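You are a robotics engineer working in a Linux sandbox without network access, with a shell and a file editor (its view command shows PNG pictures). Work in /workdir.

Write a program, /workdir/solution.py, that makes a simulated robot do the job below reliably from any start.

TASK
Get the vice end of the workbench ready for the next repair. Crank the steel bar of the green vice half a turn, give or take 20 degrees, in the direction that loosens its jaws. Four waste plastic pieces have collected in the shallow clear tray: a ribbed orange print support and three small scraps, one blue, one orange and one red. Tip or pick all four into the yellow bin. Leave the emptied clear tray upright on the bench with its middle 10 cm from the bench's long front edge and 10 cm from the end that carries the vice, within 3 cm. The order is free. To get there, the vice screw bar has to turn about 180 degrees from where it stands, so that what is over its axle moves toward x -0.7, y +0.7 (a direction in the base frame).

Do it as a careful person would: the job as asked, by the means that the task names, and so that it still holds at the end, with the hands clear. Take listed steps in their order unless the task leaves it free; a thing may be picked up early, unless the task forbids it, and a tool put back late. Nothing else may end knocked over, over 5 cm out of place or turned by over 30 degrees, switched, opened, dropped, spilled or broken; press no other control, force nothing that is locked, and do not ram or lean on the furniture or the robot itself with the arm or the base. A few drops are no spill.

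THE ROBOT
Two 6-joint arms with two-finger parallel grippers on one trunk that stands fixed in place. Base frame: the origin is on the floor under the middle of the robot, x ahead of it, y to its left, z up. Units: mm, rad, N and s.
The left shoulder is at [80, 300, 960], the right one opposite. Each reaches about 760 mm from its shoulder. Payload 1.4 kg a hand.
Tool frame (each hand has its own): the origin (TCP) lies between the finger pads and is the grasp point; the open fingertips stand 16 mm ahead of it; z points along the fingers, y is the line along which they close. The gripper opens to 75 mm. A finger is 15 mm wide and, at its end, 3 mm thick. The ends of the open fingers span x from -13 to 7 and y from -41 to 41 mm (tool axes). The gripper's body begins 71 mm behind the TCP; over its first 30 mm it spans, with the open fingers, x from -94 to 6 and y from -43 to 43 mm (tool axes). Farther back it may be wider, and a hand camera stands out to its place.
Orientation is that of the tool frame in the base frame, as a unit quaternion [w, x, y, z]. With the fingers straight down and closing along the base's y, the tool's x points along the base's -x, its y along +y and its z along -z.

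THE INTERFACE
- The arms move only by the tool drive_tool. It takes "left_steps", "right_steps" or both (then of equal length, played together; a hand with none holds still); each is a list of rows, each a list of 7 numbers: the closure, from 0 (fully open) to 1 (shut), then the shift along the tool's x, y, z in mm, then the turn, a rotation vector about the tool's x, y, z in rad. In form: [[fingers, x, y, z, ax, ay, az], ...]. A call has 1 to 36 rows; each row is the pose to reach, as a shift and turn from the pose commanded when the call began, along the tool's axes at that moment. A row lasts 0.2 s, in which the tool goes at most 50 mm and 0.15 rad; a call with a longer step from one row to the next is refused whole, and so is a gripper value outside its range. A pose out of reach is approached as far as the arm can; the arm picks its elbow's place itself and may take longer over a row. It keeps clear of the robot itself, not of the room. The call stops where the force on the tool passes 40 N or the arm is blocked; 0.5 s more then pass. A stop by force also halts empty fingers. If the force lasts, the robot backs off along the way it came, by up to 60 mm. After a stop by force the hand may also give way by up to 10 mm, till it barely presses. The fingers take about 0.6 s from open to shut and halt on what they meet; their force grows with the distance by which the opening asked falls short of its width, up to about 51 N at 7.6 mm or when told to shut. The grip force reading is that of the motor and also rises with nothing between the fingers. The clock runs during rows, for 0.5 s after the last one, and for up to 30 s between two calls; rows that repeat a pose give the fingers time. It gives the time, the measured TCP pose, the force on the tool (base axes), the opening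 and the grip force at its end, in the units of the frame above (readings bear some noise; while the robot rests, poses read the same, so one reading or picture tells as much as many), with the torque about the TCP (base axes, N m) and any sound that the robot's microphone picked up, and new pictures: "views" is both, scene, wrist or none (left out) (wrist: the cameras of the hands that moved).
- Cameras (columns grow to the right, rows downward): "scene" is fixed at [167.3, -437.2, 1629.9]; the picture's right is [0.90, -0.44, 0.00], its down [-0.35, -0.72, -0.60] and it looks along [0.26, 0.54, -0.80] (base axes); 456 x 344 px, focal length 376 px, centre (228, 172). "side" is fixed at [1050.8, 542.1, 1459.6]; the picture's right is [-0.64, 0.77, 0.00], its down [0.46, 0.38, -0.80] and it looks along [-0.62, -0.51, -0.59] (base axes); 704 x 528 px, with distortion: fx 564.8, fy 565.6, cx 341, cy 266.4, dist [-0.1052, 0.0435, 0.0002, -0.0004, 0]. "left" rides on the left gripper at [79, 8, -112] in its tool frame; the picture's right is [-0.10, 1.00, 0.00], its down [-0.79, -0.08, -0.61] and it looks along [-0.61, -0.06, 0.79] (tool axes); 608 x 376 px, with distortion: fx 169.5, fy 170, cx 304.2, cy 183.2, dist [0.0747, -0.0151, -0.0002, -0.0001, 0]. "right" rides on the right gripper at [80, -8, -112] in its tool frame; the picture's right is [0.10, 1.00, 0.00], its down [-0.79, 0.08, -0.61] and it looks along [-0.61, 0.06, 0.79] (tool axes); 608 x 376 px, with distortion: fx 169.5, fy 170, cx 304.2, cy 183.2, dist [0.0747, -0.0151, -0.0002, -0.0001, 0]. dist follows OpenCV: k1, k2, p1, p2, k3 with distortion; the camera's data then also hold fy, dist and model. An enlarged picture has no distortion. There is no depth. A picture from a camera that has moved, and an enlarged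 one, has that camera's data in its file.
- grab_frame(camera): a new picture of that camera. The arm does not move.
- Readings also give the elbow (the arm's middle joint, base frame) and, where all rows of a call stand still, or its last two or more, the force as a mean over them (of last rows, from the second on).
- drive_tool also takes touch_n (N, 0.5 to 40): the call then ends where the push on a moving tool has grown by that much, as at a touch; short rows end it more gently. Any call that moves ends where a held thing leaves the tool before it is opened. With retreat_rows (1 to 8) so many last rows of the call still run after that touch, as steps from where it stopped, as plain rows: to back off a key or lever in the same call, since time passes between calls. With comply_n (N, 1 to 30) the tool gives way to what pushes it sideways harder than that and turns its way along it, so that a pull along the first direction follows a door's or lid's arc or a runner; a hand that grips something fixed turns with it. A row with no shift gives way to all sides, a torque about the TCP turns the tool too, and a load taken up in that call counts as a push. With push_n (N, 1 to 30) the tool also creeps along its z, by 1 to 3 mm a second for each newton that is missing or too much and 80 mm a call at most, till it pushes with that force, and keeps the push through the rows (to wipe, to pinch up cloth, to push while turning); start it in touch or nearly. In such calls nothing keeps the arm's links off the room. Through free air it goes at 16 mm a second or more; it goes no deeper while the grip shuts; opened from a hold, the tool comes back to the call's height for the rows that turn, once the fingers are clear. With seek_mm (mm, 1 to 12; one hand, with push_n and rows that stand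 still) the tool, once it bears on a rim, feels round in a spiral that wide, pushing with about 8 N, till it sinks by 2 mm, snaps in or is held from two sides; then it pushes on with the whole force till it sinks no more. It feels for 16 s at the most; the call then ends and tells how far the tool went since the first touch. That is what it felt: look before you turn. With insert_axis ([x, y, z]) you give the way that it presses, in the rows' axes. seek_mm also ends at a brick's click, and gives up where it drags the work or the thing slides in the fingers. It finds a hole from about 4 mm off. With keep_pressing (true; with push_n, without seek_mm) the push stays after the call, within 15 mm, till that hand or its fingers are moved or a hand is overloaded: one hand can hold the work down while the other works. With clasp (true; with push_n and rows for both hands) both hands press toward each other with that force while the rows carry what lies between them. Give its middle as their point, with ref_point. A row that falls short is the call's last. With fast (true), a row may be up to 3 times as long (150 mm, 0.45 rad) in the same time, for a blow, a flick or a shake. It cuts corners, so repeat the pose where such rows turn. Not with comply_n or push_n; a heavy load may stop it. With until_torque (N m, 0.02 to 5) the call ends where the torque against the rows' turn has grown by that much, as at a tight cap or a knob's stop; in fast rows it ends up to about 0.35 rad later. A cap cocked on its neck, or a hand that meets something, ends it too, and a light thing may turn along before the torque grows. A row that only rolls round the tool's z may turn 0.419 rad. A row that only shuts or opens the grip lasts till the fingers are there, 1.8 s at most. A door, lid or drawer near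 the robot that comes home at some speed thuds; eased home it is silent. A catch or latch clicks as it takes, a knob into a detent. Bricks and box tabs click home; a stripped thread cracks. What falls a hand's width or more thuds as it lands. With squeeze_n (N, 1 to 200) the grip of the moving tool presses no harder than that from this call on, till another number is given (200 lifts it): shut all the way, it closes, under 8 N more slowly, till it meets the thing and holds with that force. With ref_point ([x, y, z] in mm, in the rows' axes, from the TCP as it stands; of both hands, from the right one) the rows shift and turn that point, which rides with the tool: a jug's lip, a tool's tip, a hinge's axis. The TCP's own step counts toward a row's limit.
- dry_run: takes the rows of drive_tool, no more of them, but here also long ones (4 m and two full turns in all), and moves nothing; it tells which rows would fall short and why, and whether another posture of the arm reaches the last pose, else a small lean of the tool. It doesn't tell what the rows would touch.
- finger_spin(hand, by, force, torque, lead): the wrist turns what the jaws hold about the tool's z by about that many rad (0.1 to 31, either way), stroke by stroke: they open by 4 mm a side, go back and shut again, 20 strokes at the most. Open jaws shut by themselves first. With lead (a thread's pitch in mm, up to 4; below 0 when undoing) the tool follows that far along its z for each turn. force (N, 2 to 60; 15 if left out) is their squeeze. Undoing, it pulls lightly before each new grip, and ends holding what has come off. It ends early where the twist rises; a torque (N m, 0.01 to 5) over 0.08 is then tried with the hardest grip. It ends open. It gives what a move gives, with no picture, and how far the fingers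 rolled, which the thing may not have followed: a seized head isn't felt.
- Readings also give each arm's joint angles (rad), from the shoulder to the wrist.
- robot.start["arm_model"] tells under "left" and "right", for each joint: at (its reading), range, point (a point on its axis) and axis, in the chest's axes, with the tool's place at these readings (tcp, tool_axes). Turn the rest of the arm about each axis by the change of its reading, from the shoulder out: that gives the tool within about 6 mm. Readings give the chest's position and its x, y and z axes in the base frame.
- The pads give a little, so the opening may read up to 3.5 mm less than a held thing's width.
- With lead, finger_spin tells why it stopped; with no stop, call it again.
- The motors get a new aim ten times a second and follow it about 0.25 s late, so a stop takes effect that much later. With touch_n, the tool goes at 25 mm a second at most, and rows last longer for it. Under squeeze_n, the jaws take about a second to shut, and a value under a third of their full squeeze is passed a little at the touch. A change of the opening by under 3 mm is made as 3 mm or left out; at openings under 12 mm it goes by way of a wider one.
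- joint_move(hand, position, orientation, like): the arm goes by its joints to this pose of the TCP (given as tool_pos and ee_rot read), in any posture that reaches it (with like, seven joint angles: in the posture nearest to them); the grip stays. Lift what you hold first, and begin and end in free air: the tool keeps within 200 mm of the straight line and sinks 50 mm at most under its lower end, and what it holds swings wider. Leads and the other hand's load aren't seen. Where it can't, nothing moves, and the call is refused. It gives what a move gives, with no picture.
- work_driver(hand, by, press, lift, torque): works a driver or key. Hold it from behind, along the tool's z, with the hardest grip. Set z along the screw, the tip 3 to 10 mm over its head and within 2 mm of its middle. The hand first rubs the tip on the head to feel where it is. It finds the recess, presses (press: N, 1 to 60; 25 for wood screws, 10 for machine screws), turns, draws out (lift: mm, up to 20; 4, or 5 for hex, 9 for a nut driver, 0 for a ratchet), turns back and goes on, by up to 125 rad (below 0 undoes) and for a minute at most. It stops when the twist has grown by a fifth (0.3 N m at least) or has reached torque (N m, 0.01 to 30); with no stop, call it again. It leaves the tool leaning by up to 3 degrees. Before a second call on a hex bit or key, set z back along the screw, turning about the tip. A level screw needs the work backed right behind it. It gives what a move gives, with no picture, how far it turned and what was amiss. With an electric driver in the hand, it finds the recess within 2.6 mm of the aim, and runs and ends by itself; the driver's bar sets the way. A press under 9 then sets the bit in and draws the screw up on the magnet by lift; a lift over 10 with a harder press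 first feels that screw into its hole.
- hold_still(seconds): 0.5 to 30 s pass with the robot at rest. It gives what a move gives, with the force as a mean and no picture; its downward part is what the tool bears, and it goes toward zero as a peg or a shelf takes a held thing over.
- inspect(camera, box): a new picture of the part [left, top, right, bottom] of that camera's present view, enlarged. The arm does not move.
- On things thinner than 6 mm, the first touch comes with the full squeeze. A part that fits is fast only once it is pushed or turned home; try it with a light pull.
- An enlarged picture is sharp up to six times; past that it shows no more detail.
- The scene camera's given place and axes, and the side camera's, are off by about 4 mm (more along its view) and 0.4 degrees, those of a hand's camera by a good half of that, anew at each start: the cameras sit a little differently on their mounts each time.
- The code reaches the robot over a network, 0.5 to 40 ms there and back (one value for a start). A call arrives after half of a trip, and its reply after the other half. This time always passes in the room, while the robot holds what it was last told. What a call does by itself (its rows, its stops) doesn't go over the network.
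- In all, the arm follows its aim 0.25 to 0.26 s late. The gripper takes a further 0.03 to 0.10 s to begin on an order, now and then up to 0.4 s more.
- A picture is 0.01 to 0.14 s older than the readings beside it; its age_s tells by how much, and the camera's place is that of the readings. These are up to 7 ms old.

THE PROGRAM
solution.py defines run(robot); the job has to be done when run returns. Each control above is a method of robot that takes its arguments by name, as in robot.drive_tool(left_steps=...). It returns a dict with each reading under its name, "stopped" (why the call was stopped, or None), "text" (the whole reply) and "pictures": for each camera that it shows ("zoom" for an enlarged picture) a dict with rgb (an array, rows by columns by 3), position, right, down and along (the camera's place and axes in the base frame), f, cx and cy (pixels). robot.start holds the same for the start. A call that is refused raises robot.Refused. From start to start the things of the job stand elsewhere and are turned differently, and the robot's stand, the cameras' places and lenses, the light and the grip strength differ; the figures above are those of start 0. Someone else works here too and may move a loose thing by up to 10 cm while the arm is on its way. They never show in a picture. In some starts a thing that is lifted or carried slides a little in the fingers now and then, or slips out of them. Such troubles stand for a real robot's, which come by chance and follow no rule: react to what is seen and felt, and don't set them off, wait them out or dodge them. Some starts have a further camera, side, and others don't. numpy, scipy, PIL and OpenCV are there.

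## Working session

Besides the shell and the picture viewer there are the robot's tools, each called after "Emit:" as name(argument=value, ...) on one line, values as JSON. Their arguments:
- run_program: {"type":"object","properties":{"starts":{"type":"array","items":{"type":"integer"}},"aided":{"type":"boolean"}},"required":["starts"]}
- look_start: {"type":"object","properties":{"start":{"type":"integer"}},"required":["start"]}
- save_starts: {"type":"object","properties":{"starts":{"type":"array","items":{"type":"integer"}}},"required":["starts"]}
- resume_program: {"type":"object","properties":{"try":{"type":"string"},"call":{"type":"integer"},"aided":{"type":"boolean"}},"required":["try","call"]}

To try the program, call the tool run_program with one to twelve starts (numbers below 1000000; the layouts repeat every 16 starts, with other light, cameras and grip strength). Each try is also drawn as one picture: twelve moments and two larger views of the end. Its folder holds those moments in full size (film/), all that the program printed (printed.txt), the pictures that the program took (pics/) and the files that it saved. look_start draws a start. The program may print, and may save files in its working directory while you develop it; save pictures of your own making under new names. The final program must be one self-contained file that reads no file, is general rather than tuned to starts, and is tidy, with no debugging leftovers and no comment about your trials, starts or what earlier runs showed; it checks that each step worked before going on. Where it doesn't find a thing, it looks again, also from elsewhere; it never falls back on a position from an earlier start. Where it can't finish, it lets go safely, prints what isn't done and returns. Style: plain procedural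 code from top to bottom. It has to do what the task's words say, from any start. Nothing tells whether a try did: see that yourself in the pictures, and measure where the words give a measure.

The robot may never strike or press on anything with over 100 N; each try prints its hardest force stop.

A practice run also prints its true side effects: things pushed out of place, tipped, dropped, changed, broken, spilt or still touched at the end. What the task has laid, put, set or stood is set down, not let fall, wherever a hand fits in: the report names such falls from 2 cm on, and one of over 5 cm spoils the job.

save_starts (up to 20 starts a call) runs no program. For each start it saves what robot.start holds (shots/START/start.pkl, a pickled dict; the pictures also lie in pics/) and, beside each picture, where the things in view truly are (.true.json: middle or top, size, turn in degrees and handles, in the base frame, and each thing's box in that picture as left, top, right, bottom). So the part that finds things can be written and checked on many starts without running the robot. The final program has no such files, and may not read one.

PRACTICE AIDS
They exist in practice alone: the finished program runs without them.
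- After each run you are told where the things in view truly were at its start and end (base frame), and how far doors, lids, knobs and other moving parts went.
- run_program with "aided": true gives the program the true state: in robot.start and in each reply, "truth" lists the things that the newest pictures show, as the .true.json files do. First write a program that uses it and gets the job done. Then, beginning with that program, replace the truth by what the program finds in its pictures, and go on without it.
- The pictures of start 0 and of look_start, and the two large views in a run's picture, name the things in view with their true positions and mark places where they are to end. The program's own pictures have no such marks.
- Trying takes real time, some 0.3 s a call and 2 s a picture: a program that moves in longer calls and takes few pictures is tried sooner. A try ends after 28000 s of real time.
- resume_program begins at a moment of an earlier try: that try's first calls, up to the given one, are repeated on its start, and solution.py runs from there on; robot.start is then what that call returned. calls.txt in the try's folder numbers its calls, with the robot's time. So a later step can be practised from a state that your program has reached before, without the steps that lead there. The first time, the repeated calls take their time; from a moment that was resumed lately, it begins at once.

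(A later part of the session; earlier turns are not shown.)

```bash
cd /workdir && sed -n 420,1040p dev/main.py
```

```text
                pieces.append({'colour': colour, 'pose': pose, 'size': np.array(size), 'place': place})
    return pieces


# ---------------------------------------------------------------- moving the arms

def read_pose(job, hand):
    w, x, y, z = job['reply'][hand + '_ee_rot']
    return np.array(job['reply'][hand + '_tool_pos'], float), Rotation.from_quat([x, y, z, w]).as_matrix()


def heading_to(job, hand, position):
    """The direction from the shoulder to a place, in degrees."""
    start = job['robot'].start
    x, y, _ = position - start['chest position'] - np.array(start['arm_model'][hand]['point'][0]) @ start['chest axes']
    return np.degrees(np.arctan2(y, x))


def hand_error(job, hand, position):
    """The shift and turn from a hand's reading to its true pose: as its camera showed last, turned along with the arm."""
    heading, error = job['error'][hand]
    return (error.reshape(2, 3) @ spin(UP * np.radians(heading_to(job, hand, position) - heading)).T).ravel()


def hand_pose(job, hand):
    position, axes = read_pose(job, hand)
    error = hand_error(job, hand, position)
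    return position + error[:3], spin(error[3:]) @ axes


def as_read(job, hand, position, axes):
    error = hand_error(job, hand, position)
    return position - error[:3], spin(-error[3:]) @ axes


def opening_of(job, hand):
    return job['reply'][hand + '_opening']


def reachable(job, hand, position, axes):
    """Whether the arm has a posture for this true pose with its elbow bent and every joint a little inside its range."""
    start = job['robot'].start
    model, chest = start['arm_model'][hand], np.array(start['chest axes'], float)
    position, axes = as_read(job, hand, position, axes)
    position, axes = chest @ (position - start['chest position']), chest @ axes
    used = np.linalg.norm(model['axis'], axis=1) > 0.5
    hinges, points = unit(np.array(model['axis'])[used]), np.array(model['point'])[used]
    limits = (np.array(model['range']) - np.array(model['at'])[:, None])[used]
    angles = np.zeros(used.sum())
    for _ in range(30):
        turn, shift, lines = np.eye(3), np.zeros(3), []
        for hinge, point, angle in zip(hinges, points, angles):
            lines.append((turn @ hinge, turn @ point + shift))
            turn = turn @ spin(hinge * angle)
            shift = lines[-1][1] - turn @ point
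        tcp = turn @ model['tcp'] + shift
        miss = np.append((position - tcp) / 200, turn_between(turn @ np.transpose(model['tool_axes']), axes))
        directions, origins = np.transpose(lines, (1, 0, 2))
        if np.linalg.norm(miss) < 0.002:
            bend = np.cross(unit(origins[2] - origins[1]), unit(origins[3] - origins[2])) @ directions[2]
            return bend > np.sin(ELBOW_BEND) and (angles > limits[:, 0] + 0.05).all() and (angles < limits[:, 1] - 0.05).all()
        slopes = np.hstack([np.cross(directions, tcp - origins) / 200, directions])
        step = np.linalg.solve(slopes @ slopes.T + 1e-3 * np.eye(len(angles)), slopes @ miss)
        angles += step * min(1.0, 0.4 / abs(step).max())
    return False


def leaned(job, hand, position, axes):
    """The given tool axes, leaned away from the shoulder by as much as the wrist needs at that place."""
    hinge = spin(UP * np.radians(heading_to(job, hand, position))) @ [0, -1, 0]
    for angle in np.radians(range(0, 64, 4)):
        if reachable(job, hand, position, spin(hinge * angle) @ axes):
            return spin(hinge * angle) @ axes
    raise Trouble(f'the {hand} arm cannot reach {np.round(position)}')


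def play(job, hand, poses, pace=32.0, **options):
    """One call through the given true poses, in rows no longer than pace. Returns why it stopped early, or None."""
    origin, frame = read_pose(job, hand)
    way = [(origin, frame)] + [as_read(job, hand, *pose) for pose in poses]
    rows = []
    for (here, now), (there, then) in zip(way, way[1:]):
        turn = turn_between(now, then)
        count = int(np.clip(np.ceil(max(np.linalg.norm(there - here) / pace, np.linalg.norm(turn) / 0.11)), 1, 34))
        for share in np.arange(1, count + 1) / count:
            shift, axes = here + share * (there - here) - origin, spin(share * turn) @ now
            rows.append([job['closure'][hand], *(shift @ frame), *(turn_between(frame, axes) @ frame)])
    job['reply'] = job['robot'].drive_tool(**{hand + '_steps': np.array(rows + rows[-1:]).tolist()}, **options)
    return job['reply']['stopped']


def move(job, hand, position, axes, pace=32.0, within=12.0):
    """Go straight to a true pose, and once or twice more if the soft arm rests farther off than within."""
    for _ in range(3):
        stopped = play(job, hand, [(position, axes)], pace)
        if stopped or np.linalg.norm(hand_pose(job, hand)[0] - position) < within:
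            return stopped
    return None


def creep(job, hand, position, axes):
    """Go slowly to a pose and return how far short of it the hand rests: the soft arm trails where it meets something."""
    play(job, hand, [(position, axes)], pace=4.5)
    return np.linalg.norm(hand_pose(job, hand)[0] - position)


def shift_hand(job, hand, shift, **options):
    position, axes = hand_pose(job, hand)
    return move(job, hand, position + shift, axes, **options)


def set_fingers(job, hand, opening, squeeze=15):
    """Open or shut the fingers of the resting hand, and return the opening at which they stop."""
    job['closure'][hand] = float(np.clip(1 - opening / FULL_OPENING, 0, 1))
    rows = [[job['closure'][hand], 0, 0, 0, 0, 0, 0]] * 2
    job['reply'] = job['robot'].drive_tool(**{hand + '_steps': rows}, squeeze_n=squeeze)
    return opening_of(job, hand)


def travel(job, hand, position, axes, within=12.0):
    """Go to a pose by way of the height that clears everything on the bench."""
    height = job['poses']['bench'][2] + CARRY_HEIGHT
    for place, turn in (hand_pose(job, hand), (position, axes)):
        if place[2] < height - 10:
            above = np.append(place[:2], height)
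            stopped = move(job, hand, above, leaned(job, hand, above, turn))
            if stopped:
                return stopped
    return move(job, hand, position, axes, within=within)


def clearance(job, points, names):
    """The least distance of points (the last but one axis) from the named things."""
    return np.min([distance_to(SOLIDS[name], to_local(job['poses'][name], points)).min(-1) for name in names], axis=0)


# ---------------------------------------------------------------- looking

def wrist_view(job, hand):
    """A picture from a hand that has come to rest, so that picture and reading belong together."""
    job['reply'] = job['robot'].hold_still(seconds=0.5)
    picture = job['robot'].inspect(camera=hand, box=WRIST_BOX)['pictures']['zoom']
    view = make_view(picture, (*read_pose(job, hand), opening_of(job, hand)))
    view['error'] = hand_error(job, hand, view['pivot'])
    return view


def fixed_view(job, name):
    return make_view(job['robot'].grab_frame(camera=name)['pictures'][name])


def recheck(view, poses, name, far):
    """The score and pose of a loose thing. Somebody may have moved it: if far, a pose that fits clearly better wins."""
    pose = poses[name]
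    old = search(view, name, pose[:3], grid(8, 4), pose[3] + np.radians([-4, 0, 4]), 6)
    if old[0] > 0.85:
        return old
    if not far:
        return old[0], pose
    if name == 'tray':
        new = find_tray(view, poses, pose[:3], 126)
        new[1][3] = pose[3] + (new[1][3] - pose[3] + np.pi / 2) % np.pi - np.pi / 2
    else:
        new = search(view, name, pose[:3], grid(126, 8), pose[3] + np.radians(range(0, 360, 10)), 6)
    return new if new[0] > max(old[0] + 0.12, 0.6) else (old[0], pose)


def look(job, hand, loose=(), doubt=1.0):
    """A wrist picture, with the hand's error, the poses of the named loose things and the pieces brought up to date.

    doubt tells how much the error may have changed since the last look: 1 after a move across the bench.
    """
    view, poses = wrist_view(job, hand), dict(job['poses'])
    view['spread'] = doubt * np.repeat([4.0, 0.02], 3)
    spreads = {name: spread for name, spread in LANDMARKS.items() if name not in loose}
    expected, fits = view['error'], []
    for span in (0.0, 0.05 * doubt) if doubt >= 1 else (0.0,):
        view['error'] = expected
        align_view(view, {name: poses[name] for name in spreads}, span)
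        shares = fit([view], poses, spreads, (14, 8, 4) if doubt >= 1 else (6,))[1]
        fits.append((sum(shares.values()) - 0.15 * len(fits), view['error']))
    view['error'] = max(fits, key=lambda result: result[0])[1]
    view['scores'] = {}
    for name in loose:
        view['scores'][name], poses[name] = recheck(view, poses, name, doubt >= 1)
        if view['scores'][name] > 0.5:
            spreads[name] = (8, 0.08)
    view['spread'] = 0.5 * view['spread']
    poses, view['shares'] = fit([view], poses, spreads, (8, 4, 3))
    job['poses'].update({name: poses[name] for name in loose})
    job['error'][hand] = heading_to(job, hand, view['pivot']), view['error']
    job['pieces'] = find_pieces(view, job['poses'])
    return view


def survey(job):
    """Find bench, vice, bin and tray, from further lookouts if the first does not show them well."""
    scene = fixed_view(job, 'scene')
    for position, yaw, pitch in LOOKOUTS:
        guesses = {name: find_anew(scene, name, BENCH_HEIGHT) for name in ('vice', 'bin')}
        move(job, 'left', np.array(position, float), aim(yaw, pitch))
        view, scene = wrist_view(job, 'left'), fixed_view(job, 'scene')
        align_view(view, {name: pose for name, (score, pose) in guesses.items() if score > 0.55}, 0.125)
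        poses = {name: max(find_anew(view, name, BENCH_HEIGHT), guess, key=lambda found: found[0])[1] for name, guess in guesses.items()}
        if any(pose is None for pose in poses.values()):
            continue
        poses, _ = fit([view], poses, dict.fromkeys(poses, (15, 0.15)), (16, 10, 6), 10)
        poses['bench'] = find_bench(view, poses['vice'])
        poses, shares = fit([view, scene], poses, dict.fromkeys(poses, (20, 0.15)), (24, 14, 8, 4, 3), 10)
        if min(shares.values()) < 0.55:
            continue
        poses['bin'] = right_way_round((view, scene), poses['bin'])
        score, poses['tray'] = find_tray(view, poses, to_base(poses['bench'], [170, -220, 0]), 170)
        if score > 0.65:
            job['poses'], job['error']['left'] = poses, (heading_to(job, 'left', view['pivot']), view['error'])
            return
    raise Trouble('the bench, vice, bin and tray were not all found')


def look_over(job, spot, loose=(), turn=0.0):
    """Look down on a place of the bench from the carrying height."""
    heading = heading_to(job, 'left', spot) + turn
    back, height = (70, CARRY_HEIGHT + 35) if 'bin' in loose else (60, CARRY_HEIGHT)
    position = np.append(spot[:2], job['poses']['bench'][2]) + spin(UP * np.radians(heading)) @ [-back, 0, height]
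    travel(job, 'left', position, leaned(job, 'left', position, aim(heading, 20)))
    return look(job, 'left', loose)


def see_loose(job, name):
    """Look down on the tray or the bin, following it if it has been moved, and searching from afar if it is gone."""
    for turn in (0, 0, 25, -25, 0):
        before = job['poses'][name]
        if look_over(job, before[:3], (name,), turn)['scores'][name] < 0.6:
            survey(job)
        elif np.linalg.norm(job['poses'][name] - before) < 20:
            return
    raise Trouble(f'the {name} was not found again')


# ---------------------------------------------------------------- the waste

def grips_at(job, point, closing, floor):
    """Left hand poses that close along closing (degrees) at a point, fingertips on the floor, each with a cost."""
    for heading in (closing - 90, closing + 90):
        aside = abs((heading - heading_to(job, 'left', point) + 180) % 360 - 180)
        for pitch in (4, 12, 20, 28, 36, 44):
            axes = aim(heading, pitch)
            position = point - axes @ PINCH
            position[2] = floor - (axes @ [5, 0, 16])[2]
            yield position, axes, 0.1 * abs(pitch - 18) + 0.05 * aside


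def piece_grips(job, piece, turn):
    """Grips that close at turn (degrees) to the piece's own axes: (cost, room for the fingers, position, axes, opening)."""
    things = [(job['poses']['tray'], AROUND_TRAY if piece['place'] == 'tray' else SOLIDS['tray'])]
    things += [(other['pose'], solid([block(*np.outer(other['size'], [-0.5, 0.5]).ravel(), -20, 14)]))
               for other in job['pieces'] if other is not piece]
    now = hand_pose(job, 'left')[1]
    width = piece['size'] @ np.abs([np.cos(np.radians(turn)), np.sin(np.radians(turn))])
    for slack in (20, 11):
        opening = min(width + slack, FULL_OPENING)
        hand = hand_solid(opening)['points']
        shifts = np.array([(x, y, 0) for x in (0, -4, 4) for y in (0, -0.2 * slack, 0.2 * slack)])
        extra = 0.05 * width + 0.4 * (20 - slack) + 0.4 * abs(shifts).sum(1)
        for centred, axes, cost in grips_at(job, piece['pose'][:3], np.degrees(piece['pose'][3]) + turn, piece['pose'][2]):
            positions = centred + shifts @ axes.T * [1, 1, 0]
            points = hand @ axes.T
            low = positions[:, None] + points[points[:, 2] < 30]
            room = np.minimum(clearance(job, positions[:, None] + points, ('vice', 'bin')) - 10, 4)
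            room = np.min([room, *(distance_to(form, to_local(pose, low)).min(1) for pose, form in things)], axis=0)
            costs = cost + extra - room - 2 * np.minimum(room, 0) + np.linalg.norm(turn_between(now, axes))
            yield costs.min(), room[costs.argmin()], positions[costs.argmin()], axes, opening


def plan_pick(job, piece):
    """The reachable grip that leaves the fingers most room, square to the piece if possible: (position, axes, opening)."""
    for turns, least_room in (((0, 90), -3), ((0, 20, 70, 90, 110, 160), -3), (range(0, 180, 15), -9)):
        grips = sorted((grip for turn in turns for grip in piece_grips(job, piece, turn)), key=lambda grip: grip[0])
        for _, room, position, axes, opening in grips:
            if room > least_room and all(reachable(job, 'left', position + height * UP, axes) for height in (0, HOVER)):
                return position, axes, opening
    return None


def lower_to_touch(job, position, axes):
    """Sink the left hand till it rests lightly on something, and return how far above the expected height that is."""
    if creep(job, 'left', position - 8 * UP, axes) > 12:
        here, now = hand_pose(job, 'left')
        creep(job, 'left', here - 6 * UP, now)
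    return hand_pose(job, 'left')[0][2] - position[2]


def hover_over(job, piece):
    """Go above a piece and look again from there till the grip is settled. Returns that grip, or None."""
    grip = plan_pick(job, piece)
    for _ in range(3):
        position, axes, opening = grip
        job['closure']['left'] = 1 - opening / FULL_OPENING
        if travel(job, 'left', position + HOVER * UP, axes):
            return None
        look(job, 'left', ('tray',), doubt=0.4)
        piece = next((other for other in job['pieces'] if np.linalg.norm(other['pose'][:2] - piece['pose'][:2]) < 15), None)
        grip = piece and plan_pick(job, piece)
        if grip is None or np.linalg.norm(turn_between(axes, grip[1])) < 0.4:
            return grip
    return None


def pick(job, piece):
    """Take a piece and lift it. Returns whether the hand holds it."""
    grip = hover_over(job, piece)
    if grip is None:
        return False
    position, axes, opening = grip
    job['closure']['left'] = 1 - opening / FULL_OPENING
    there = not move(job, 'left', position + (HOVER - 8) * UP, axes, pace=4, within=5) and lower_to_touch(job, position, axes) < 13
    if there and set_fingers(job, 'left', 0) < 6:
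        set_fingers(job, 'left', opening)
    shift_hand(job, 'left', HOVER * UP, pace=12, within=20)
    return holds_piece(job)


def plan_release(job):
    """The lowest pose in the bin that leaves the hand room all round and can be reached straight from above."""
    pose = job['poses']['bin']
    hand = np.vstack([hand_solid(34)['points'], block(-26, 20, -12, 12, 0, 24)])
    spots = to_base(pose, [(x, y, 0) for x in (-24, 0, 24) for y in range(-60, 61, 20)])
    heading, plans = heading_to(job, 'left', pose[:3]), []
    for pitch in (12, 24, 36, 48, 60):
        for roll in range(-90, 91, 30):
            axes = aim(heading, pitch, roll)
            turned = hand @ axes.T
            for height in (45, 60, 75, 90, 105, 120):
                points = spots[:, None] + height * UP + turned[turned[:, 2] < 155 - height]
                room = distance_to(BIN_WALLS, to_local(pose, points)).min(1)
                if room.max() > 17:
                    cost = height - 0.5 * min(room.max(), 30) + 0.1 * abs(roll)
                    plans.append((cost, spots[room.argmax()] + height * UP, axes))
                    break
    for _, position, axes in sorted(plans, key=lambda plan: plan[0]):
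        if all(reachable(job, 'left', np.append(position[:2], z), axes) for z in (pose[2] + CARRY_HEIGHT, position[2])):
            return position, axes
    raise Trouble('the inside of the bin is out of reach')


def holds_piece(job):
    return job['closure']['left'] == 1 and opening_of(job, 'left') > 5


def yellow_beside_bin(job):
    """How much yellow the scene camera sees next to the bin's known place: this grows if the bin is moved."""
    view, areas = fixed_view(job, 'scene'), []
    for margin in (14, 130):
        corners = project(view, to_base(job['poses']['bin'], block(-72 - margin, 72 + margin, -115 - margin, 115 + margin, 0, 125)))
        areas.append(cv2.fillConvexPoly(np.zeros(view['bin'].shape, np.uint8), cv2.convexHull(corners.astype(np.int32)), 1) > 0)
    return (view['bin'][areas[1] & ~areas[0]] > 0.5).sum() / areas[0].sum()


def put_in_bin(job):
    """Carry the held piece to the bin and let it go low inside. Returns whether it was still held there."""
    for _ in range(4):
        if holds_piece(job):
            see_loose(job, 'bin')
        if not holds_piece(job):
            return False
        yellow = yellow_beside_bin(job)
        position, axes = plan_release(job)
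        above = np.append(position[:2], job['poses']['bin'][2] + CARRY_HEIGHT)
        inside = (not move(job, 'left', above, axes, within=10) and creep(job, 'left', position, axes) < 25
                  and holds_piece(job) and yellow_beside_bin(job) < yellow + 0.05)
        if inside:
            set_fingers(job, 'left', opening_of(job, 'left') + 14)
        move(job, 'left', above, axes, pace=20, within=20)
        if inside:
            return True
    raise Trouble('the hand did not get into the bin')


def pieces_at(job, place):
    return [piece for piece in job['pieces'] if piece['place'] == place]


def next_piece(job, wanted):
    """A piece within reach in the tray, else one of the wanted colours on the bench, sought from several sides."""
    see_loose(job, 'tray')
    tray, towards = job['poses']['tray'][:3], job['poses']['bin'][:3] - job['poses']['tray'][:3]
    outlooks = [(tray + share * towards, turn) for share, turn in SEARCH] if wanted else []
    while True:
        found = pieces_at(job, 'tray') + [piece for piece in pieces_at(job, 'bench') if piece['colour'] in wanted]
        for piece in sorted(found, key=lambda piece: np.linalg.norm(piece['pose'][:3] - tray)):
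            if plan_pick(job, piece):
                return piece
        if not outlooks:
            return None
        spot, turn = outlooks.pop(0)
        look_over(job, spot, (), turn)


def clear_waste(job):
    wanted = list(WASTE)
    for _ in range(14):
        piece = next_piece(job, wanted)
        if piece is None:
            break
        if pick(job, piece) and put_in_bin(job) and piece['colour'] in wanted:
            wanted.remove(piece['colour'])
    if wanted:
        raise Trouble(f'{len(wanted)} of the four pieces were not set into the bin; one that slipped may have fallen in')


# ---------------------------------------------------------------- the tray

def tray_points(pose):
    return to_base(pose, SOLIDS['tray']['points'][::3])


def plan_tray_goal(job):
    """The pose nearest to the goal, in place and turn, at which the tray stands free of the bin."""
    tray, goal = job['poses']['tray'], to_base(job['poses']['bench'], TRAY_GOAL)
    plans = []
    for shift in grid(20, 4):
        for turn in np.radians(range(-90, 91, 15)):
            if np.linalg.norm(shift) <= 20:
                pose = np.append(goal + shift, tray[3] + turn)
                room = min(clearance(job, tray_points(pose), ('bin', 'vice')), 12)
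                plans.append((np.linalg.norm(shift) + 8 * abs(turn) - 3 * room, pose))
    return min(plans, key=lambda plan: plan[0])[1]


def tray_way(job, goal):
    """Poses from the tray's place to the goal, bent aside where the straight way would graze the bin or the vice."""
    start, plans = job['poses']['tray'], []
    shares = np.linspace(0, 1, 13)[1:, None]
    for bend in grid(60, 20):
        way = start + shares * (goal - start) + np.sin(np.pi * shares) * np.append(bend, 0)
        room = min(clearance(job, np.array([tray_points(pose) for pose in way[:-1]]), ('bin', 'vice')).min(), 10)
        inside = (to_local(job['poses']['bench'], way[:, :3])[:, :2] * [1, -1]).min()
        plans.append((0.05 * np.linalg.norm(bend) - room - min(inside, 45), way))
    return min(plans, key=lambda plan: plan[0])[1]


def carried(tray, pose, position, axes):
    """The hand's pose once the tray that it holds has gone from the pose tray to the given one."""
    return to_base(pose, to_local(tray, position)), spin(UP * (pose[3] - tray[3])) @ axes


def plan_tray_grip(job, way):
    """A grip on a wall of the tray that stays in reach and clear of things all the way."""
    tray, hand, plans = job['poses']['tray'], hand_solid(34)['points'], []
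    for wall, closing, extra in (([0, 53, 0], 90, 0), ([0, -53, 0], 90, 0), ([73, 0, 0], 0, 4), ([-73, 0, 0], 0, 4)):
        for position, axes, cost in grips_at(job, to_base(tray, wall), np.degrees(tray[3]) + closing, tray[2] + FLOOR_THICKNESS):
            poses = [carried(tray, pose, position, axes) for pose in (tray, *way[2::3])]
            room = clearance(job, np.array([p + hand @ a.T for p, a in poses]), ('bin', 'vice')).min()
            plans.append((cost + extra - 0.3 * min(room, 50), room, poses))
    for _, room, poses in sorted(plans, key=lambda plan: plan[0]):
        if room > 6 and all(reachable(job, 'left', p + HOVER * UP, a) for p, a in poses):
            return poses[0]
    raise Trouble('no grip on the tray is free')


def carry_tray(job, goal):
    """Take the tray by a wall, carry it just over the bench to the goal and set it down."""
    position, axes = plan_tray_grip(job, tray_way(job, goal))
    job['closure']['left'] = 1 - 34 / FULL_OPENING
    expected = job['poses']['tray']
    if travel(job, 'left', position + (HOVER + 10) * UP, axes):
        return
    score = look(job, 'left', ('tray',), doubt=0.4)['scores']['tray']
    tray = job['poses']['tray']
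    if score < 0.5 or np.linalg.norm(tray[:2] - expected[:2]) > 15 or abs(tray[3] - expected[3]) > 0.2:
        return
    position, axes = carried(expected, tray, position, axes)
    there = not move(job, 'left', position + HOVER * UP, axes, pace=4, within=5) and lower_to_touch(job, position, axes) < 13
    if there and set_fingers(job, 'left', 0, squeeze=30) > 0.8:
        position, axes = hand_pose(job, 'left')
        way = [carried(tray, pose, position + 12 * UP, axes) for pose in (tray, *tray_way(job, goal))]
        if not play(job, 'left', way):
            creep(job, 'left', *way[-1])
            creep(job, 'left', way[-1][0] - 18 * UP, way[-1][1])
        job['poses']['tray'] = goal
    set_fingers(job, 'left', 22)
    shift_hand(job, 'left', HOVER * UP, pace=12, within=20)


def tray_miss(job, pose):
    return np.linalg.norm(to_local(job['poses']['bench'], pose[:3])[:2] - TRAY_GOAL[:2])


def park_tray(job):
    see_loose(job, 'bin')
    see_loose(job, 'tray')
    if pieces_at(job, 'tray'):
        raise Trouble('the tray is not empty, so it stays where it is')
    for _ in range(6):
        goal = plan_tray_goal(job)
        if tray_miss(job, job['poses']['tray']) < max(12, tray_miss(job, goal) + 4):
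            return
        carry_tray(job, goal)
        see_loose(job, 'tray')
    if tray_miss(job, job['poses']['tray']) > 25:
        raise Trouble('the tray is not at its place')


# ---------------------------------------------------------------- the vice

def bar_direction(angle):
    """In the vice's frame. The angle (degrees) grows as the jaws loosen, and 90 is straight down."""
    return np.array([0.0, np.cos(np.radians(angle)), -np.sin(np.radians(angle))])


def find_bar(view, vice):
    """The angle of the steel bar, from 0 to 180: where two edges, a bar's width apart, run through the hub."""
    eye = to_local(vice, camera(view)[0])
    lengths = np.concatenate([np.arange(-76, -20, 3), np.arange(22, 78, 3)])[:, None, None]
    offsets = np.arange(-12, 12.1, 1.0)[:, None]
    scores = []
    for angle in range(180):
        across = unit(np.cross(bar_direction(angle), HUB - eye))
        pixels = project(view, to_base(vice, HUB + lengths * bar_direction(angle) + offsets * across))
        colours = np.stack([sample(np.log(channel + 15), pixels) for channel in view['rgb'].transpose(2, 0, 1)], -1)
        edges = np.minimum(np.nan_to_num(np.linalg.norm(colours[:, 2:] - colours[:, :-2], axis=2)), 0.4)
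        scores.append(np.minimum(edges[:, :-11], edges[:, 11:]).mean(0).max())
    return float(np.argmax(scores)), max(scores)


def see_bar(job):
    vice = job['poses']['vice']
    position = to_base(vice, HUB + [-80, 0, 90])
    move(job, 'right', position, leaned(job, 'right', position, aim(np.degrees(vice[3]) - 5, 58)))
    view = look(job, 'right', doubt=2.0)
    return find_bar(view, job['poses']['vice'])[0]


def crank_pose(job, angle, back=0.0):
    """The right hand on the end of the bar that stands at angle, or back from it along the fingers."""
    vice = job['poses']['vice']
    axes = aim(np.degrees(vice[3]) - 7, 78, 90 - angle)
    return to_base(vice, HUB + [2, 0, 0] + CRANK_RADIUS * bar_direction(angle)) - back * axes[:, 2], axes


def holds_bar(job):
    """Feel for the bar between the fingers, and leave it some play, so that the hand does not strain the screw."""
    width = set_fingers(job, 'right', 0, squeeze=12)
    set_fingers(job, 'right', width + 6, squeeze=30)
    return width > 5


def crank_stroke(job, first, last):
    """Take the bar's end at the angle first and swing it to last. Returns how far it was surely taken."""
    job['closure']['right'] = 1 - 36 / FULL_OPENING
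    move(job, 'right', *crank_pose(job, first, 55))
    look(job, 'right', doubt=0.8)
    move(job, 'right', *crank_pose(job, first, 28), pace=12, within=3)
    reached = first
    if creep(job, 'right', *crank_pose(job, first)) < 14 and holds_bar(job):
        for stop in np.linspace(first, last, 1 + int(np.ceil(abs(last - first) / 47)))[1:]:
            if play(job, 'right', [crank_pose(job, angle) for angle in np.linspace(reached, stop, 11)[1:]]) or not holds_bar(job):
                break
            reached = stop
    set_fingers(job, 'right', 36)
    shift_hand(job, 'right', -55 * hand_pose(job, 'right')[1][:, 2], pace=12)
    return reached - first


def crank_vice(job):
    move(job, 'right', REST['right'], aim(0, 20))
    start = now = see_bar(job)
    for _ in range(5):
        rest = start + 180 - now
        if abs(rest) < 8:
            return
        first = (now + 20) % 180 - 20 if rest > 0 else (now - 20) % 180 + 20
        expected = now + crank_stroke(job, first, np.clip(first + rest + 3 * np.sign(rest), -20, 200))
        now = expected + (see_bar(job) - expected + 90) % 180 - 90
    if abs(start + 180 - now) > 16:
        raise Trouble(f'the vice bar has turned {now - start:.0f} degrees, not 180')


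# ---------------------------------------------------------------- the job

def withdraw_left(job):
    """Put a piece that is still held back into the tray, let go, and take the hand away from the bench."""
    if holds_piece(job):
        position = job['poses']['tray'][:3] + 22 * UP
        axes = leaned(job, 'left', position + HOVER * UP, aim(heading_to(job, 'left', position), 20))
        travel(job, 'left', position + HOVER * UP, axes)
        lower_to_touch(job, position, axes)
    set_fingers(job, 'left', 34)
    travel(job, 'left', REST['left'], aim(0, 20))


def withdraw_right(job):
    set_fingers(job, 'right', 36)
    move(job, 'right', REST['right'], aim(0, 20))


def attempt(job, step):
    try:
        step(job)
    except (Trouble, job['robot'].Refused) as trouble:
        print(f'Not done ({step.__name__}): {trouble}')
        return False
    return True


def run(robot):
    job = {'robot': robot, 'reply': robot.start, 'poses': {}, 'pieces': [], 'closure': {'left': 0.6, 'right': 0.5},
           'error': dict.fromkeys(('left', 'right'), (0.0, np.zeros(6)))}
    move(job, 'left', np.array([280.0, 310.0, 980.0]), aim(0, 10))
    if not attempt(job, survey):
        print('Not done: the waste, the tray and the vice')
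        return
    for step in (clear_waste, withdraw_left, park_tray, withdraw_left, crank_vice, withdraw_right):
        attempt(job, step)
```

```bash
cd /workdir && ls runs | tail -20; cat dev/lv.py; cat dev/debug_tail.py; grep -n -i "right\|bar" runs/017_start85/notes.txt | head -60
```

```text
013_start69
013_start70
013_start71
014_start69
015_start72
015_start73
015_start74
015_start75
016_start76
016_start77
016_start78
016_start79
017_start80
017_start81
017_start82
017_start83
017_start84
017_start85
017_start86
017_start87
import sys;sys.path.insert(0,'dev')
from ev import *
def logged(run):
    return pickle.load(open(glob.glob(f'runs/{run}*')[0]+'/log.pkl','rb'))
def lview(e):
    v=make_view(e['pic'],e['hand']);v['error']=e['error'];return v
if __name__=='__main__':
    ims=[]
    for a in sys.argv[3:]:
        run,idx=a.split(':');L=logged(run)
        for i in idx.split(','):
            e=L[int(i)];ims.append(draw(lview(e),e.get('poses',{}),h=int(sys.argv[2]),pieces=e.get('pieces',())))
    cv2.imwrite('dev/t.png',tile(ims,int(sys.argv[1])))


# ======== development logging
import pickle as _pickle, time as _time, traceback as _tb
_LOG = []
_JOB = {}
def _note(*a):
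    with open('notes.txt', 'a') as f, np.printoptions(precision=1, suppress=True, linewidth=200):
        print(*a, file=f)
def _deg(e): return e * [1, 1, 1, 57.3, 57.3, 57.3]
def _wrap(name, after):
    inner = globals()[name]
    def outer(*a, **k):
        t0 = _time.process_time()
        r = inner(*a, **k)
        after(r, _time.process_time() - t0, *a, **k)
        return r
    outer.__name__ = name
    globals()[name] = outer
def _after_play(r, dt, job, hand, poses, *a_, **k):
    p, a = hand_pose(job, hand); rep = job['reply']
    _note('  %5.1f' % rep['time'], hand[0], len(poses), np.round(poses[-1][0]), 'err', p - poses[-1][0], '%.1f' % np.degrees(np.linalg.norm(turn_between(a, poses[-1][1]))), 'F', rep[hand + '_contact_force'], 'op', rep[hand + '_opening'], k or '', (r or '')[:90], [v for kk, v in rep.items() if 'reach' in kk] or '')
_wrap('play', _after_play)
_make_view = make_view
def make_view(picture, hand=None):
    v = _make_view(picture, hand)
    _LOG.append({'pic': picture, 'hand': hand, 'view': v})
    return v
def _pz(p): return np.r_[p[:3], np.degrees(p[3])]
def _after_look(v, dt, job, hand, *a, **k):
    _LOG[-1]['poses'] = dict(job['poses'])
    _note('LOOK', len(_LOG) - 1, hand, _deg(v['error']), {n: round(float(s), 2) for n, s in v['scores'].items()}, {n: round(float(s), 2) for n, s in v['shares'].items()}, 'bin', _pz(job['poses']['bin']), 'tray', _pz(job['poses']['tray']), '%.1fs' % dt)
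_wrap('look', _after_look)
def _after_pieces(r, dt, view, poses):
    _LOG[-1]['pieces'] = r
    _note('  pieces', *['%s%s%s%s' % (p['colour'][0], np.round(p['pose'][:2]), np.round(p['size']), '' if p['place'] == 'tray' else p['place']) for p in r])
_wrap('find_pieces', _after_pieces)
def _after_survey(r, dt, job):
    _LOG[-2]['poses'] = _LOG[-1]['poses'] = dict(job['poses'])
    _note('SURVEY', len(_LOG), _deg(job['error']['left'][1]), *[(n, _pz(p)) for n, p in job['poses'].items()], '%.1fs' % dt)
_wrap('survey', _after_survey)
for _n in ('plan_pick', 'plan_release', 'plan_tray_grip'):
    _wrap(_n, lambda r, dt, *a, _n=_n, **k: _note(_n, None, '%.1fs' % dt) if r is None else _note(_n, r[0], 'pitch %.0f' % np.degrees(np.arccos(-r[1][2, 2])), 'y', r[1][:, 1], r[2:], '%.1fs' % dt))
for _n in ('yellow_beside_bin', 'set_fingers', 'pick', 'put_in_bin', 'lower_to_touch', 'find_bar', 'crank_stroke', 'plan_tray_goal'):
    _wrap(_n, lambda r, dt, *a, _n=_n, **k: _note(_n, '->', r, '%.1fs' % dt))
_run = run
def run(robot):
    try:
        _run(robot)
    except Exception:
        _note(_tb.format_exc()); print(_tb.format_exc()[-400:])
    for e in _LOG:
        e['error'] = e.pop('view')['error']
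    _pickle.dump(_LOG, open('log.pkl', 'wb'))
161:LOOK 28 right [-6.4 -3.4 -4.1 -1.5 -6.1  1.8] {} {'bench': 0.42, 'vice': 0.2, 'bin': 0.71} bin [617.  335.3 852.7 353. ] tray [456.7 180.3 852.7 134.1] 0.3s
162:find_bar -> (146.0, np.float32(0.14744188)) 0.1s
165:LOOK 29 right [-6.4 -2.8 -3.  -1.5 -6.1  1.6] {} {'bench': 0.23, 'vice': 0.06, 'bin': 0.07} bin [617.  335.3 852.7 353. ] tray [456.7 180.3 852.7 134.1] 0.1s
183:LOOK 30 right [-3.8  2.3 18.6 -3.5 -7.   3.1] {} {'bench': 0.88, 'vice': 0.49, 'bin': 0.89} bin [617.  335.3 852.7 353. ] tray [456.7 180.3 852.7 134.1] 0.2s
184:find_bar -> (30.0, np.float32(0.3034824)) 0.1s
187:LOOK 31 right [-6.  -1.  15.3 -4.  -7.3  2.1] {} {'bench': 0.28, 'vice': 0.66, 'bin': 0.85} bin [617.  335.3 852.7 353. ] tray [456.7 180.3 852.7 134.1] 0.1s
206:LOOK 32 right [-3.5  2.3 16.6 -3.6 -7.3  2.8] {} {'bench': 0.86, 'vice': 0.82, 'bin': 0.86} bin [617.  335.3 852.7 353. ] tray [456.7 180.3 852.7 134.1] 0.3s
207:find_bar -> (146.0, np.float32(0.31444302)) 0.1s
```

```bash
cd /workdir && sed -n 150,215p runs/017_start85/notes.txt | cut -c1-220; python dev/lv.py 3 400 017_start85:28,29,30,31,32
```

```text
  170.4 l 1 [416. 147. 921.] err [-0.2  0.5 -9.7] 0.9 F [-0.3, -0.6, -2.1] op 22.3   
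  172.0 l 1 [ 416.  148. 1031.] err [-0.8  0.6  7.4] 1.5 F [-0.7, 0.1, 0.0] op 22.3   
  173.7 l 1 [ 394.  201. 1031.] err [ 0.9 -2.2 -2. ] 1.0 F [4.0, -1.9, 2.6] op 22.3   
  pieces
LOOK 27 left [-2.   3.2 -2.7  1.3  4.1  1.5] {'tray': 0.98} {'bench': 0.9, 'vice': 0.74, 'bin': 0.98, 'tray': 0.93} bin [617.  335.3 852.7 353. ] tray [456.7 180.3 852.7 134.1] 0.2s
plan_tray_goal -> [451.9 183.6 852.7   2.3] 0.1s
set_fingers -> 34.6 0.0s
  178.2 l 1 [ 270.  300. 1040.] err [1.5 1.5 3. ] 1.0 F [3.0, 0.7, 3.0] op 34.6   
  179.9 r 1 [ 300. -340. 1000.] err [ 1.5  2.6 -1.3] 0.5 F [3.2, 0.3, 0.6] op 38.2   
  182.4 r 1 [ 506. -217.  989.] err [-5.1 -4.2 -1. ] 1.1 F [-3.6, -0.3, -0.5] op 38.2   
  pieces
LOOK 28 right [-6.4 -3.4 -4.1 -1.5 -6.1  1.8] {} {'bench': 0.42, 'vice': 0.2, 'bin': 0.71} bin [617.  335.3 852.7 353. ] tray [456.7 180.3 852.7 134.1] 0.3s
find_bar -> (146.0, np.float32(0.14744188)) 0.1s
  186.4 r 1 [ 557. -227.  877.] err [5.9 3.6 6.1] 0.9 F [-0.4, 1.0, 3.2] op 34.9   
  pieces
LOOK 29 right [-6.4 -2.8 -3.  -1.5 -6.1  1.6] {} {'bench': 0.23, 'vice': 0.06, 'bin': 0.07} bin [617.  335.3 852.7 353. ] tray [456.7 180.3 852.7 134.1] 0.1s
  188.6 r 1 [ 578. -210.  871.] err [-2.1 -3.1 -0.6] 0.3 F [-3.1, -1.0, 1.2] op 34.9   
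  189.6 r 1 [ 578. -210.  871.] err [-0.2  0.1  1. ] 0.3 F [-4.3, -0.8, 2.2] op 34.9   
  191.7 r 1 [ 599. -193.  865.] err [ -0.  -11.2   0. ] 1.3 F [-8.5, -4.4, 3.6] op 35.3 {'pace': 4.5}  
set_fingers -> 28.4 0.0s
set_fingers -> 34.6 0.0s
  196.9 r 10 [ 606. -200.  891.] err [  0.5   0.3 -14.4] 2.2 F [2.4, -2.8, -2.5] op 34.6   
set_fingers -> 13.3 0.0s
set_fingers -> 19.4 0.0s
  203.1 r 10 [ 604. -198.  919.] err [ -5.1  -1.1 -27. ] 5.3 F [4.8, -0.4, -6.5] op 19.4   
set_fingers -> 11.2 0.0s
set_fingers -> 17.3 0.0s
set_fingers -> 36.7 0.0s
  208.4 r 1 [ 557. -229.  917.] err [ 4.9  9.2 18.1] 4.5 F [2.8, 1.0, -2.0] op 36.4   
  209.5 r 1 [ 557. -229.  917.] err [0.6 1.6 3.9] 1.4 F [2.8, 2.3, -0.8] op 36.4   
crank_stroke -> 54.0 0.1s
  213.8 r 1 [ 506. -217.  989.] err [-3.4 -0.2  2.3] 3.4 F [-3.0, 0.9, -0.1] op 36.4   
  pieces
LOOK 30 right [-3.8  2.3 18.6 -3.5 -7.   3.1] {} {'bench': 0.88, 'vice': 0.49, 'bin': 0.89} bin [617.  335.3 852.7 353. ] tray [456.7 180.3 852.7 134.1] 0.2s
find_bar -> (30.0, np.float32(0.3034824)) 0.1s
  218.2 r 1 [ 484. -156.  880.] err [ 2.  -0.8  2.7] 0.3 F [-0.1, -0.2, 3.9] op 36.4   
  pieces
LOOK 31 right [-6.  -1.  15.3 -4.  -7.3  2.1] {} {'bench': 0.28, 'vice': 0.66, 'bin': 0.85} bin [617.  335.3 852.7 353. ] tray [456.7 180.3 852.7 134.1] 0.1s
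  220.6 r 1 [ 505. -139.  874.] err [-2.5  0.5 -0.2] 0.2 F [-2.1, -0.9, 2.0] op 36.4   
  222.8 r 1 [ 526. -122.  869.] err [ 0.3 -0.4  1.2] 0.3 F [-2.2, -1.7, 1.6] op 36.4 {'pace': 4.5}  
set_fingers -> 9.4 0.0s
set_fingers -> 15.5 0.0s
  229.6 r 10 [ 549. -144.  842.] err [-4.3  5.9  1.4] 2.0 F [-4.0, 1.0, 2.4] op 15.8   
set_fingers -> 9.0 0.0s
set_fingers -> 15.1 0.0s
  234.4 r 10 [ 578. -172.  842.] err [-7.8  2.4 -8.6] 1.8 F [-3.8, -0.8, 0.7] op 14.8   
set_fingers -> 9.7 0.0s
set_fingers -> 15.5 0.0s
  239.7 r 10 [ 600. -194.  868.] err [ -4.3  -0.6 -14.3] 1.9 F [1.0, 0.2, -4.9] op 15.8   
set_fingers -> 9.4 0.0s
set_fingers -> 15.5 0.0s
set_fingers -> 35.6 0.0s
  245.1 r 1 [ 557. -229.  873.] err [3.6 2.9 4.8] 0.8 F [3.1, 1.3, -2.6] op 35.6   
crank_stroke -> 119.0 0.2s
  247.8 r 1 [ 506. -217.  989.] err [-2.5 -1.1 -1.7] 0.8 F [-2.3, 0.4, -0.8] op 35.6   
  pieces
LOOK 32 right [-3.5  2.3 16.6 -3.6 -7.3  2.8] {} {'bench': 0.86, 'vice': 0.82, 'bin': 0.86} bin [617.  335.3 852.7 353. ] tray [456.7 180.3 852.7 134.1] 0.3s
find_bar -> (146.0, np.float32(0.31444302)) 0.1s
set_fingers -> 35.6 0.0s
  252.7 r 1 [ 300. -340. 1000.] err [-0.1  2.7  1.6] 0.8 F [-2.3, 0.2, -3.0] op 35.6   
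```

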